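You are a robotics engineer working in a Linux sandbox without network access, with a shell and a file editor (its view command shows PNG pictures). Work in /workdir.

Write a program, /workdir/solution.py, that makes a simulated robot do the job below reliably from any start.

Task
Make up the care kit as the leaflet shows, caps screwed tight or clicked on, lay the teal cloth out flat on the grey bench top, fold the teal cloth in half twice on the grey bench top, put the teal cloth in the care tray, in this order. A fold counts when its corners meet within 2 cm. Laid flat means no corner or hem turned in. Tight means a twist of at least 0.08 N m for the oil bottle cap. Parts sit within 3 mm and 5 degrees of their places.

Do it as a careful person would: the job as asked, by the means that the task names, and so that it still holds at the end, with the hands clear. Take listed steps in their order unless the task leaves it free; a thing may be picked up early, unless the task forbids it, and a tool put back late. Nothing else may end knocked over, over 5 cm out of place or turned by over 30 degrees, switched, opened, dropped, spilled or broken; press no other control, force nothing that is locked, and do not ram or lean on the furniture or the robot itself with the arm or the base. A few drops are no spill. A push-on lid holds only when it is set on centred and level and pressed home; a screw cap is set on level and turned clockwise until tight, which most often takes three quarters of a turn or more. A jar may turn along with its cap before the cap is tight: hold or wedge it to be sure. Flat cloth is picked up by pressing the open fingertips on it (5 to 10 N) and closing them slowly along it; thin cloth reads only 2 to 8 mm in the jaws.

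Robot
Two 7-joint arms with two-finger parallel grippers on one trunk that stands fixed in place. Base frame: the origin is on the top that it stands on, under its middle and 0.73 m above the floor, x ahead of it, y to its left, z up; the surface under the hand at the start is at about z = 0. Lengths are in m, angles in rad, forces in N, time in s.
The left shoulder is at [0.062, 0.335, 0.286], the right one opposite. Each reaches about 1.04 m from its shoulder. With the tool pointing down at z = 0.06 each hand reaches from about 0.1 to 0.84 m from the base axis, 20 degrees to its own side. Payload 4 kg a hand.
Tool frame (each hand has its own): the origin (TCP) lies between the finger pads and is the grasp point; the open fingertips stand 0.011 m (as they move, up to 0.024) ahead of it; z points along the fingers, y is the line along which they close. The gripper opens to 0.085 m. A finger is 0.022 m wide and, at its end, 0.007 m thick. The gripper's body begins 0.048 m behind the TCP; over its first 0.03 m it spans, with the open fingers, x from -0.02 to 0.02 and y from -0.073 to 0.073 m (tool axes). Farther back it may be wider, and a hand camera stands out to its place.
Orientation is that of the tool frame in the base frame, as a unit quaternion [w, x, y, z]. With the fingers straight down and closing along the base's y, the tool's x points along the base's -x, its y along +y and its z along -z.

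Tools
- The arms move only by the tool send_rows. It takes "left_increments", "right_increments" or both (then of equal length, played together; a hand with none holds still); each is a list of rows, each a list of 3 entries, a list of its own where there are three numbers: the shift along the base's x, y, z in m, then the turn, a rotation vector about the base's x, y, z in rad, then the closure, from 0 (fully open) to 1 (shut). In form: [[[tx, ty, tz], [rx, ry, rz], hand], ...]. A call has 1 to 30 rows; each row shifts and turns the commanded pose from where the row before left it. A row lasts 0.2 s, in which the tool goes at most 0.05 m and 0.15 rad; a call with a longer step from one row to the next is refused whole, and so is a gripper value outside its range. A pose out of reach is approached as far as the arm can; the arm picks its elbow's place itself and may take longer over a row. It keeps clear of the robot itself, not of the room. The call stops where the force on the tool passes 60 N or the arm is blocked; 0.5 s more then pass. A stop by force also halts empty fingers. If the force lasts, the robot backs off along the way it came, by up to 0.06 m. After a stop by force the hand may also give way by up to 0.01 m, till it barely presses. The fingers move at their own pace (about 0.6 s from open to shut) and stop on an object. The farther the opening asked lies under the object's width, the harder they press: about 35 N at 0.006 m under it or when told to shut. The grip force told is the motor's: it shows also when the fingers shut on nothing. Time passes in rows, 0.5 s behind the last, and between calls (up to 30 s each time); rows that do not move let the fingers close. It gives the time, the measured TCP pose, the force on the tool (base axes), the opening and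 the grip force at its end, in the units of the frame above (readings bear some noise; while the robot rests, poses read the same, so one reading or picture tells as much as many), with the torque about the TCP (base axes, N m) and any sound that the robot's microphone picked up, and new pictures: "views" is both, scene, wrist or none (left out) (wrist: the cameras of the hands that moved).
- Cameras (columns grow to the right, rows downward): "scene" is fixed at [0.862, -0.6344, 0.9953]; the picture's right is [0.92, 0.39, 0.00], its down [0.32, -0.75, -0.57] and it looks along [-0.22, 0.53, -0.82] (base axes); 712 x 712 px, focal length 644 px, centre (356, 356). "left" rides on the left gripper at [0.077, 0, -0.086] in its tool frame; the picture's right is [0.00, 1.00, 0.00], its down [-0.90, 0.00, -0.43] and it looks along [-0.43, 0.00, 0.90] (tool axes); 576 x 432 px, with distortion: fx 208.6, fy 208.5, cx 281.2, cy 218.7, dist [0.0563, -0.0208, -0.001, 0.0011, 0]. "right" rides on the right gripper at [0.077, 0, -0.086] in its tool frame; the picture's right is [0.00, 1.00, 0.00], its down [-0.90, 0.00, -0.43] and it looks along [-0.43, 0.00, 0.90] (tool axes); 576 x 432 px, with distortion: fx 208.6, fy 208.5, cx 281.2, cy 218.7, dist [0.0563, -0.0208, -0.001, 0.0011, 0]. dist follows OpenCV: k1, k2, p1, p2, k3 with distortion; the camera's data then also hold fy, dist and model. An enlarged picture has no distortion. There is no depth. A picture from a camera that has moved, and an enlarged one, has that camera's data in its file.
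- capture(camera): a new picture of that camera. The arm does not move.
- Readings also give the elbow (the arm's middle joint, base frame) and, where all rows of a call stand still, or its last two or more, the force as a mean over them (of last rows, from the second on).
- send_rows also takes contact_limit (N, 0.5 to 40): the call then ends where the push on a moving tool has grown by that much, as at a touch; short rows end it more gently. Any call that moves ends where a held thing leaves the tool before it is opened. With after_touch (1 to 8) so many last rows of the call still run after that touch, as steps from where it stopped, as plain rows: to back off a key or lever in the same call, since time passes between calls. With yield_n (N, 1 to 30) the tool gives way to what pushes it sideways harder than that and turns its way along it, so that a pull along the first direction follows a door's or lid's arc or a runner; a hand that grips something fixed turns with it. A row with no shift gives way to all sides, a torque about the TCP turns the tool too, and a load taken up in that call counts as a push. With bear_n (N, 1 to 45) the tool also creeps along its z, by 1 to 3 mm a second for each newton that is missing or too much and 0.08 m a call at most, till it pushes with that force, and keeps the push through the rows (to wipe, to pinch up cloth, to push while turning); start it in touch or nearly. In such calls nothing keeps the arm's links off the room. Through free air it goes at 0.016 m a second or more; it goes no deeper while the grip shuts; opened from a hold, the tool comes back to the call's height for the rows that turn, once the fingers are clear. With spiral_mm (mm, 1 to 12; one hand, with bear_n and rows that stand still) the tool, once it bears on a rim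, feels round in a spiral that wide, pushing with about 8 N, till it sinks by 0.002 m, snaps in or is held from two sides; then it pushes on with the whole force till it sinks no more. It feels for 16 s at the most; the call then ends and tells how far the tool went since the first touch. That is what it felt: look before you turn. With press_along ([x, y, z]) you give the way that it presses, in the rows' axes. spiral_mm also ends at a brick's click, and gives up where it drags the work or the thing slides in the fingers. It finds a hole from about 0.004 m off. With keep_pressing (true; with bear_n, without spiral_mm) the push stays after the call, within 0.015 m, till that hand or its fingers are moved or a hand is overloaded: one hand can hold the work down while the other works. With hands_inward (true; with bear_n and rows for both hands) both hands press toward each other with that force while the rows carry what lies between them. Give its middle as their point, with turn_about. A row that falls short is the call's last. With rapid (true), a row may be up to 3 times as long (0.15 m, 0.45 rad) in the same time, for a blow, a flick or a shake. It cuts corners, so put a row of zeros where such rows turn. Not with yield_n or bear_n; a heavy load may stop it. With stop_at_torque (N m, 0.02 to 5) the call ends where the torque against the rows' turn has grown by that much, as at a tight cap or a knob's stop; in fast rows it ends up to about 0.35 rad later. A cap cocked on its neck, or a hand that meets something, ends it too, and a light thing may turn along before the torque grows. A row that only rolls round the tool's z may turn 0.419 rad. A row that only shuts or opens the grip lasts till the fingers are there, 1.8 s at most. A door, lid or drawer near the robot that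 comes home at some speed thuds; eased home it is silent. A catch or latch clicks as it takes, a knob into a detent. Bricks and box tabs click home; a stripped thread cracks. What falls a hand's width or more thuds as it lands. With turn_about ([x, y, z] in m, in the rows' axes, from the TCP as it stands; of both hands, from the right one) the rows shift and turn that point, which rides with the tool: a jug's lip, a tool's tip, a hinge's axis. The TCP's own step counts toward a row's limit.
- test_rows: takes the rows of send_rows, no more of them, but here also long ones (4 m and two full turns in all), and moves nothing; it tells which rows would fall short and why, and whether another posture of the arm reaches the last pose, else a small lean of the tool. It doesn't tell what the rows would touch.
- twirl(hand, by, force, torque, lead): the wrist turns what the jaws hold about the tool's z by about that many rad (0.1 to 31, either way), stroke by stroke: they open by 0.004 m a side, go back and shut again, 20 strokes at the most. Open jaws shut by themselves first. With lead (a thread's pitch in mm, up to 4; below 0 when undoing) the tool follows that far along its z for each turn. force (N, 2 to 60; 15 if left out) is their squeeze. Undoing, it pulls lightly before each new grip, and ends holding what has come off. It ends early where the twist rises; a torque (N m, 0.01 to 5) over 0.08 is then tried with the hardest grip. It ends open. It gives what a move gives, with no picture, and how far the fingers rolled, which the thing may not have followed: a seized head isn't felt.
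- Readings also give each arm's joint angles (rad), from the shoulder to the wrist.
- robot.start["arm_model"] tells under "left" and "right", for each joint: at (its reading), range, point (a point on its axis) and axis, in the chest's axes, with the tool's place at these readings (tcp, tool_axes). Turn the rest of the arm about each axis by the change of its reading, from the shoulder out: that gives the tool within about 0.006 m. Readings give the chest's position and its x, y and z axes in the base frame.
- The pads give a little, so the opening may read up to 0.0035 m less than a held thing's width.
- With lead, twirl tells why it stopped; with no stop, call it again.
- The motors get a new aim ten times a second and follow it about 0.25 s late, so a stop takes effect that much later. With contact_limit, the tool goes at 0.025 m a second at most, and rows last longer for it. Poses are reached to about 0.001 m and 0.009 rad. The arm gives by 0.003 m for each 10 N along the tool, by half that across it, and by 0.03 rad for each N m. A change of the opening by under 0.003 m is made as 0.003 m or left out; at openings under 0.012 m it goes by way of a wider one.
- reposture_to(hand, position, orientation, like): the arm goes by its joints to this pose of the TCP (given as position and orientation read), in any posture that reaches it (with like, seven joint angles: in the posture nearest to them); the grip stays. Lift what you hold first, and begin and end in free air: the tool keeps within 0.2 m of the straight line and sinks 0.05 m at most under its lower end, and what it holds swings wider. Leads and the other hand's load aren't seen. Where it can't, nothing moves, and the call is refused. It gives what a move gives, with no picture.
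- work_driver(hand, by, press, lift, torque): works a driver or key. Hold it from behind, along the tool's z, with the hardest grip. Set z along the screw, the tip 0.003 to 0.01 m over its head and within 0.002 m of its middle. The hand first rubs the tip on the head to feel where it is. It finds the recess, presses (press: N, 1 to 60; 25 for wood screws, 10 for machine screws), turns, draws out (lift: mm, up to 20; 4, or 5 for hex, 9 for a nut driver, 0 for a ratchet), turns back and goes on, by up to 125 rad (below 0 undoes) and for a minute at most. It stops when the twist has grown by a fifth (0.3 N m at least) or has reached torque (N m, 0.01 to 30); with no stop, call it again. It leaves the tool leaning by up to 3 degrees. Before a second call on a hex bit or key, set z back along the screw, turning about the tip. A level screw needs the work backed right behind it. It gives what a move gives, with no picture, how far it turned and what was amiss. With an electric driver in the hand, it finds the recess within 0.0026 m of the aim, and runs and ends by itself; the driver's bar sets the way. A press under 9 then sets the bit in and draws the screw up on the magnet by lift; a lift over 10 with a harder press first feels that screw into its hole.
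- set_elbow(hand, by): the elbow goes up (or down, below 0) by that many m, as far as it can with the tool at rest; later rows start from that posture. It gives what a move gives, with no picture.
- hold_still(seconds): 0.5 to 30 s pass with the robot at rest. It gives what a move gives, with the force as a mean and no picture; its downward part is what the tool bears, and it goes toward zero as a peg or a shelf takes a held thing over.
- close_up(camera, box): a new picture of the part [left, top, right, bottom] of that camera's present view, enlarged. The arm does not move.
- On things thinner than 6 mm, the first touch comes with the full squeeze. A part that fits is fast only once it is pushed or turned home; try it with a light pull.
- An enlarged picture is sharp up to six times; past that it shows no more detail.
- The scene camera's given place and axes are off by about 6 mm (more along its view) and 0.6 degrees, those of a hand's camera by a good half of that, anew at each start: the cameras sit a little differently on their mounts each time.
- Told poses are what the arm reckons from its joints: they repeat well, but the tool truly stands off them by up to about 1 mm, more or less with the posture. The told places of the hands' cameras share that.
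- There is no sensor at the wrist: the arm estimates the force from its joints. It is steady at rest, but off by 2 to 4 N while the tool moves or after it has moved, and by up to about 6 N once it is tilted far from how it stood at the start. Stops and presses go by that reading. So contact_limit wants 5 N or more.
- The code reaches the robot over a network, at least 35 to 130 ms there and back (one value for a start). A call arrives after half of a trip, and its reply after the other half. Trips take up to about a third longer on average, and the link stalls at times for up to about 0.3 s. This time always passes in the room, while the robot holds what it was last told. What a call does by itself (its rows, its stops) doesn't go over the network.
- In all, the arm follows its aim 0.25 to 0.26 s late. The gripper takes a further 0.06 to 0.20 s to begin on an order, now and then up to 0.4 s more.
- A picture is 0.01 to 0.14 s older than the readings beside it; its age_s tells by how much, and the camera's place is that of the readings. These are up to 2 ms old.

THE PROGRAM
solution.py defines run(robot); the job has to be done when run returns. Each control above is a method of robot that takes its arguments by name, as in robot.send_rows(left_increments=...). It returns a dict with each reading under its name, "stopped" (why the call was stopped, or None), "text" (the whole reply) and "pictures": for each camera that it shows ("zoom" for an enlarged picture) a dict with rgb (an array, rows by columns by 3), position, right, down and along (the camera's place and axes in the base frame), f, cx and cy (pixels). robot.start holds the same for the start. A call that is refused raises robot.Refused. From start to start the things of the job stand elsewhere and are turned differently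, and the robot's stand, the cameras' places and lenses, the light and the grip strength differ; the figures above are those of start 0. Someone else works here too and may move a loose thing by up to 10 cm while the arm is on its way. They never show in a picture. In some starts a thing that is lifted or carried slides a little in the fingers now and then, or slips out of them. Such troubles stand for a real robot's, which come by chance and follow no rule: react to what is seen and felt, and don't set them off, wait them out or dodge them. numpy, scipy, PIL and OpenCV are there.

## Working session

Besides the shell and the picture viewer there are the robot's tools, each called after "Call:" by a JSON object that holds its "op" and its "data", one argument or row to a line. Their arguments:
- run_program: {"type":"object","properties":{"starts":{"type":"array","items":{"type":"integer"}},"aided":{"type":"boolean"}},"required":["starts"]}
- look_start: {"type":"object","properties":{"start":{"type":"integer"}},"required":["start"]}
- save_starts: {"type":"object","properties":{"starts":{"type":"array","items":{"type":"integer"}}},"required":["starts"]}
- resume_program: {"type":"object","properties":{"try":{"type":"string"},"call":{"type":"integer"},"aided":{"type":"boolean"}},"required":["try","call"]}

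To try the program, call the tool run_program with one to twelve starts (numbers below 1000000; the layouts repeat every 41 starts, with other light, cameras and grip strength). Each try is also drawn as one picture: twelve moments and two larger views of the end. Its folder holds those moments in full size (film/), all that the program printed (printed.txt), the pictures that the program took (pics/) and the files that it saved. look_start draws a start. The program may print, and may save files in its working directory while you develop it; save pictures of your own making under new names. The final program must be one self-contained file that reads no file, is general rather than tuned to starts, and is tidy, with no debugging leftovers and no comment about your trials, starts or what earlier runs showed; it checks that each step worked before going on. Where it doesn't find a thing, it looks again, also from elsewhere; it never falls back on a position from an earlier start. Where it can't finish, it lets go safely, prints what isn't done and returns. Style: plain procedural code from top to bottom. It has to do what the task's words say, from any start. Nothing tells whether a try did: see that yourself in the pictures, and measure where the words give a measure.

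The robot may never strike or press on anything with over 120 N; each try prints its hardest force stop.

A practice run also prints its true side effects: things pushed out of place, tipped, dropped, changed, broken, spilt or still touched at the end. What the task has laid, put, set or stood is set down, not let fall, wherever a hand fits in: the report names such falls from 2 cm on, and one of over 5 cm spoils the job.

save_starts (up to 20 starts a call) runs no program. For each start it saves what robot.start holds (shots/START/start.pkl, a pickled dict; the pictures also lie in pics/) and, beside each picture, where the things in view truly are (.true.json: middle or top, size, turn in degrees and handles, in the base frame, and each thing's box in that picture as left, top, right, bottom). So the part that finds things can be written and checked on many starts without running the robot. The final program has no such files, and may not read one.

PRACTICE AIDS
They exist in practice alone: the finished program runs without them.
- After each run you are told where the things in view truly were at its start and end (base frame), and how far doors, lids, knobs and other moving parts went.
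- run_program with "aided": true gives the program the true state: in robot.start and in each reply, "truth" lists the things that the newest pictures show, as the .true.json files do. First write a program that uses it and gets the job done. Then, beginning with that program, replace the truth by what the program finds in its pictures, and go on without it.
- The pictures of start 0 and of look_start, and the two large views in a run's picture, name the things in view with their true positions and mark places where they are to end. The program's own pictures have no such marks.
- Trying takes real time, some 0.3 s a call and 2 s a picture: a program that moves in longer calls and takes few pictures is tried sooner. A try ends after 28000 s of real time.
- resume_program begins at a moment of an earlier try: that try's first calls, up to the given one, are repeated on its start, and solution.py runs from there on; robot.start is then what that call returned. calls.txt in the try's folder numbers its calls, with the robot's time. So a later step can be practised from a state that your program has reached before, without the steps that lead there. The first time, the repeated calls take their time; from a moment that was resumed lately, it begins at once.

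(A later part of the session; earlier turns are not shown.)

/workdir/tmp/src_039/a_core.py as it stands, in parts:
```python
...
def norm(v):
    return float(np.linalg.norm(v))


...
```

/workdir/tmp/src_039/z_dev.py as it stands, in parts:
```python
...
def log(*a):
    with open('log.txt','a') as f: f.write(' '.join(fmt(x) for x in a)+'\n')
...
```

```bash
cd /workdir && for d in runs/03[6-9]_start*; do python3 - $d <<'EOF'
import sys,re,numpy as np
def tup(s): return np.array(eval(s[s.index('(('):s.index('))')+2].replace(') (','),(').replace(' ',',')),float)
L=open(sys.argv[1]+'/log.txt').read().split('\n'); st=None; g=None
for i,l in enumerate(L):
    if l.startswith('TRUTH') and l.split()[2] in('slid4','fold2','flat','missed'):
        if l.split()[2]!='missed': st=l.split()[2]
        C0=1000*tup(l)
    if l.startswith('CLAMP'): pts=1000*np.array(eval(re.findall(r'\[\[.*?\]\]',l)[0]))
    if l.startswith('GAPS'): g=l.split(')')[0][6:].split(); sq=re.findall(r'gap \S+ (\S+)',L[i-2])
    if l.startswith('STAGE clamped') and st=='slid4':
        C=tup(l); nxt=[x for x in L[i:] if x.startswith('TRUTH')]
        r=''
        if nxt and nxt[0].split()[2] in('stowed','end'):
            E=1000*tup(nxt[0]); r='%d'%np.linalg.norm(E[:,None]-E,axis=2).max()
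        print(g[1],g[0],sq,sys.argv[1][5:],'over',np.sort(np.round(C0[:,0]-739)).astype(int),'bite',np.sort(np.round(pts[1,1]-C0[:,1])).astype(int),'->',r)
EOF
done | sort
```

```text
0.0019 0.0048 ['21.3'] 037_start20 over [19 24 25 27] bite [-2 -1 19 21] -> 185
0.002 0.0 ['39.4'] 036_start25 over [ 2  3 18 23] bite [12 13 17 18] -> 
0.002 0.0017 ['32.1'] 036_start11 over [-70   6  19  26] bite [-47   9  10  18] -> 147
0.0021 0.0605 [] 039_start93 over [-84 -31  18  20] bite [-10  14  18  18] -> 
0.0021 0.0605 [] 039_start95 over [16 23 23 29] bite [-10  -8  12  16] -> 
0.0023 0.0605 [] 039_start85 over [ 6 14 15 20] bite [ 4  8 10 14] -> 
0.0023 0.0605 [] 039_start85 over [12 13 13 18] bite [-8  9  9 18] -> 
0.0023 0.0605 [] 039_start85 over [17 21 22 23] bite [-18   9   9  18] -> 
0.0023 0.0605 [] 039_start93 over [-82 -24  18  26] bite [-5 14 17 22] -> 
0.0023 0.0605 [] 039_start93 over [-84 -29  18  23] bite [-7 14 18 19] -> 
0.0023 0.0605 [] 039_start95 over [14 21 22 27] bite [-3 -2 13 22] -> 
0.0023 0.0605 [] 039_start95 over [16 17 28 36] bite [-13 -11   5  10] -> 
0.0024 0.002 ['38.2'] 036_start25 over [ 7  8 26 27] bite [11 12 16 18] -> 36
0.0024 0.0024 ['27.9'] 036_start13 over [ 1  8 18 22] bite [ 6 14 18 18] -> 30
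0.0024 0.0604 [] 039_start101 over [ 0 17 20 24] bite [ 8 14 18 24] -> 
0.0024 0.0604 [] 039_start101 over [ 2 19 20 27] bite [ 8 15 16 23] -> 
0.0024 0.0604 [] 039_start101 over [ 5 21 23 30] bite [ 6 13 15 23] -> 
0.0026 0.0115 ['22.9'] 036_start19 over [ 2 16 26 30] bite [-2 -2  8 22] -> 44
0.0027 0.0032 ['44.6'] 039_start101 over [ 6 23 28 31] bite [ 5 10 15 17] -> 29
0.0027 0.0036 ['34.6'] 038_start50 over [ 9 15 16 25] bite [14 18 20 22] -> 25
0.0027 0.0071 ['27.9'] 038_start54 over [15 19 26 27] bite [ 5  8 21 21] -> 15
0.0027 0.0107 ['24.9'] 039_start87 over [12 22 23 28] bite [ 8 14 18 18] -> 41
0.0027 0.0107 ['33.5'] 037_start17 over [19 19 22 24] bite [17 17 18 18] -> 7
0.0028 0.0037 ['43.4'] 039_start95 over [21 21 21 24] bite [15 16 16 17] -> 18
0.0028 0.0039 ['32.5'] 039_start82 over [23 24 25 25] bite [15 16 21 22] -> 10
0.0029 0.0023 ['26.9'] 038_start65 over [13 21 25 26] bite [ 8 10 11 15] -> 22
0.0029 0.0029 ['24.1'] 036_start6 over [ 7 10 19 27] bite [12 18 20 20] -> 33
0.0029 0.0032 ['27.7'] 036_start4 over [21 25 28 30] bite [-10  14  15  16] -> 84
0.0029 0.0032 ['28.5'] 039_start84 over [19 25 26 29] bite [13 18 20 23] -> 20
0.0029 0.0036 ['34.8'] 039_start109 over [13 21 28 30] bite [13 13 13 21] -> 22
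0.0029 0.0059 ['41.0'] 037_start12 over [17 20 22 28] bite [ 7 14 15 19] -> 19
0.0029 0.0092 ['41.4'] 036_start12 over [19 27 28 29] bite [13 16 18 19] -> 15
0.0029 0.0104 ['41.7'] 037_start10 over [22 26 27 31] bite [ 1  2  4 22] -> 22
0.0029 0.0112 ['26.7'] 038_start65 over [ 2 13 20 24] bite [-1 11 11 13] -> 24
0.0031 0.0028 ['39.8'] 036_start7 over [21 22 23 24] bite [11 12 13 14] -> 10
0.0031 0.0041 ['23.5'] 039_start88 over [22 24 24 25] bite [16 16 18 18] -> 10
0.0031 0.0047 ['33.0'] 037_start16 over [18 22 25 29] bite [10 13 16 19] -> 12
0.0032 0.0008 ['23.7'] 038_start60 over [23 23 23 27] bite [12 14 16 20] -> 
0.0032 0.0023 ['33.8'] 038_start47 over [20 22 29 32] bite [-1  3 12 20] -> 26
0.0032 0.0024 ['25.7'] 038_start49 over [17 21 21 25] bite [13 16 18 21] -> 19
0.0032 0.0038 ['26.5'] 037_start22 over [22 23 23 25] bite [16 18 19 20] -> 12
0.0032 0.0043 ['22.3'] 039_start106 over [16 19 27 27] bite [ 1  8 10 16] -> 20
0.0032 0.0044 ['29.4'] 037_start14 over [21 23 23 26] bite [14 14 18 20] -> 17
0.0032 0.0048 ['21.0'] 037_start23 over [21 23 25 25] bite [14 15 19 21] -> 9
0.0032 0.0056 ['34.2'] 036_start29 over [13 14 22 26] bite [ 6 16 17 20] -> 24
0.0032 0.0064 ['21.0'] 038_start41 over [13 20 23 26] bite [ 9 11 17 18] -> 16
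0.0032 0.0067 ['32.7'] 037_start8 over [22 24 24 27] bite [14 16 17 18] -> 10
0.0032 0.0096 ['20.4'] 038_start41 over [21 21 24 25] bite [15 18 19 20] -> 7
0.0032 0.0099 ['32.5'] 036_start9 over [18 21 26 29] bite [ 8 14 16 20] -> 29
0.0032 0.0108 ['29.5'] 037_start18 over [19 24 24 25] bite [14 17 18 20] -> 
0.0032 0.0112 ['20.8'] 038_start52 over [ 9 11 19 21] bite [10 12 14 18] -> 21
0.0033 0.0024 ['34.6'] 038_start67 over [11 22 26 30] bite [ 6 10 12 20] -> 27
0.0033 0.0036 ['29.9'] 039_start91 over [16 21 27 27] bite [10 16 18 20] -> 15
0.0033 0.0069 ['29.7'] 039_start91 over [17 19 22 26] bite [ 3  9 17 21] -> 31
0.0033 0.0111 ['36.1'] 038_start48 over [21 23 23 24] bite [15 15 17 20] -> 13
```

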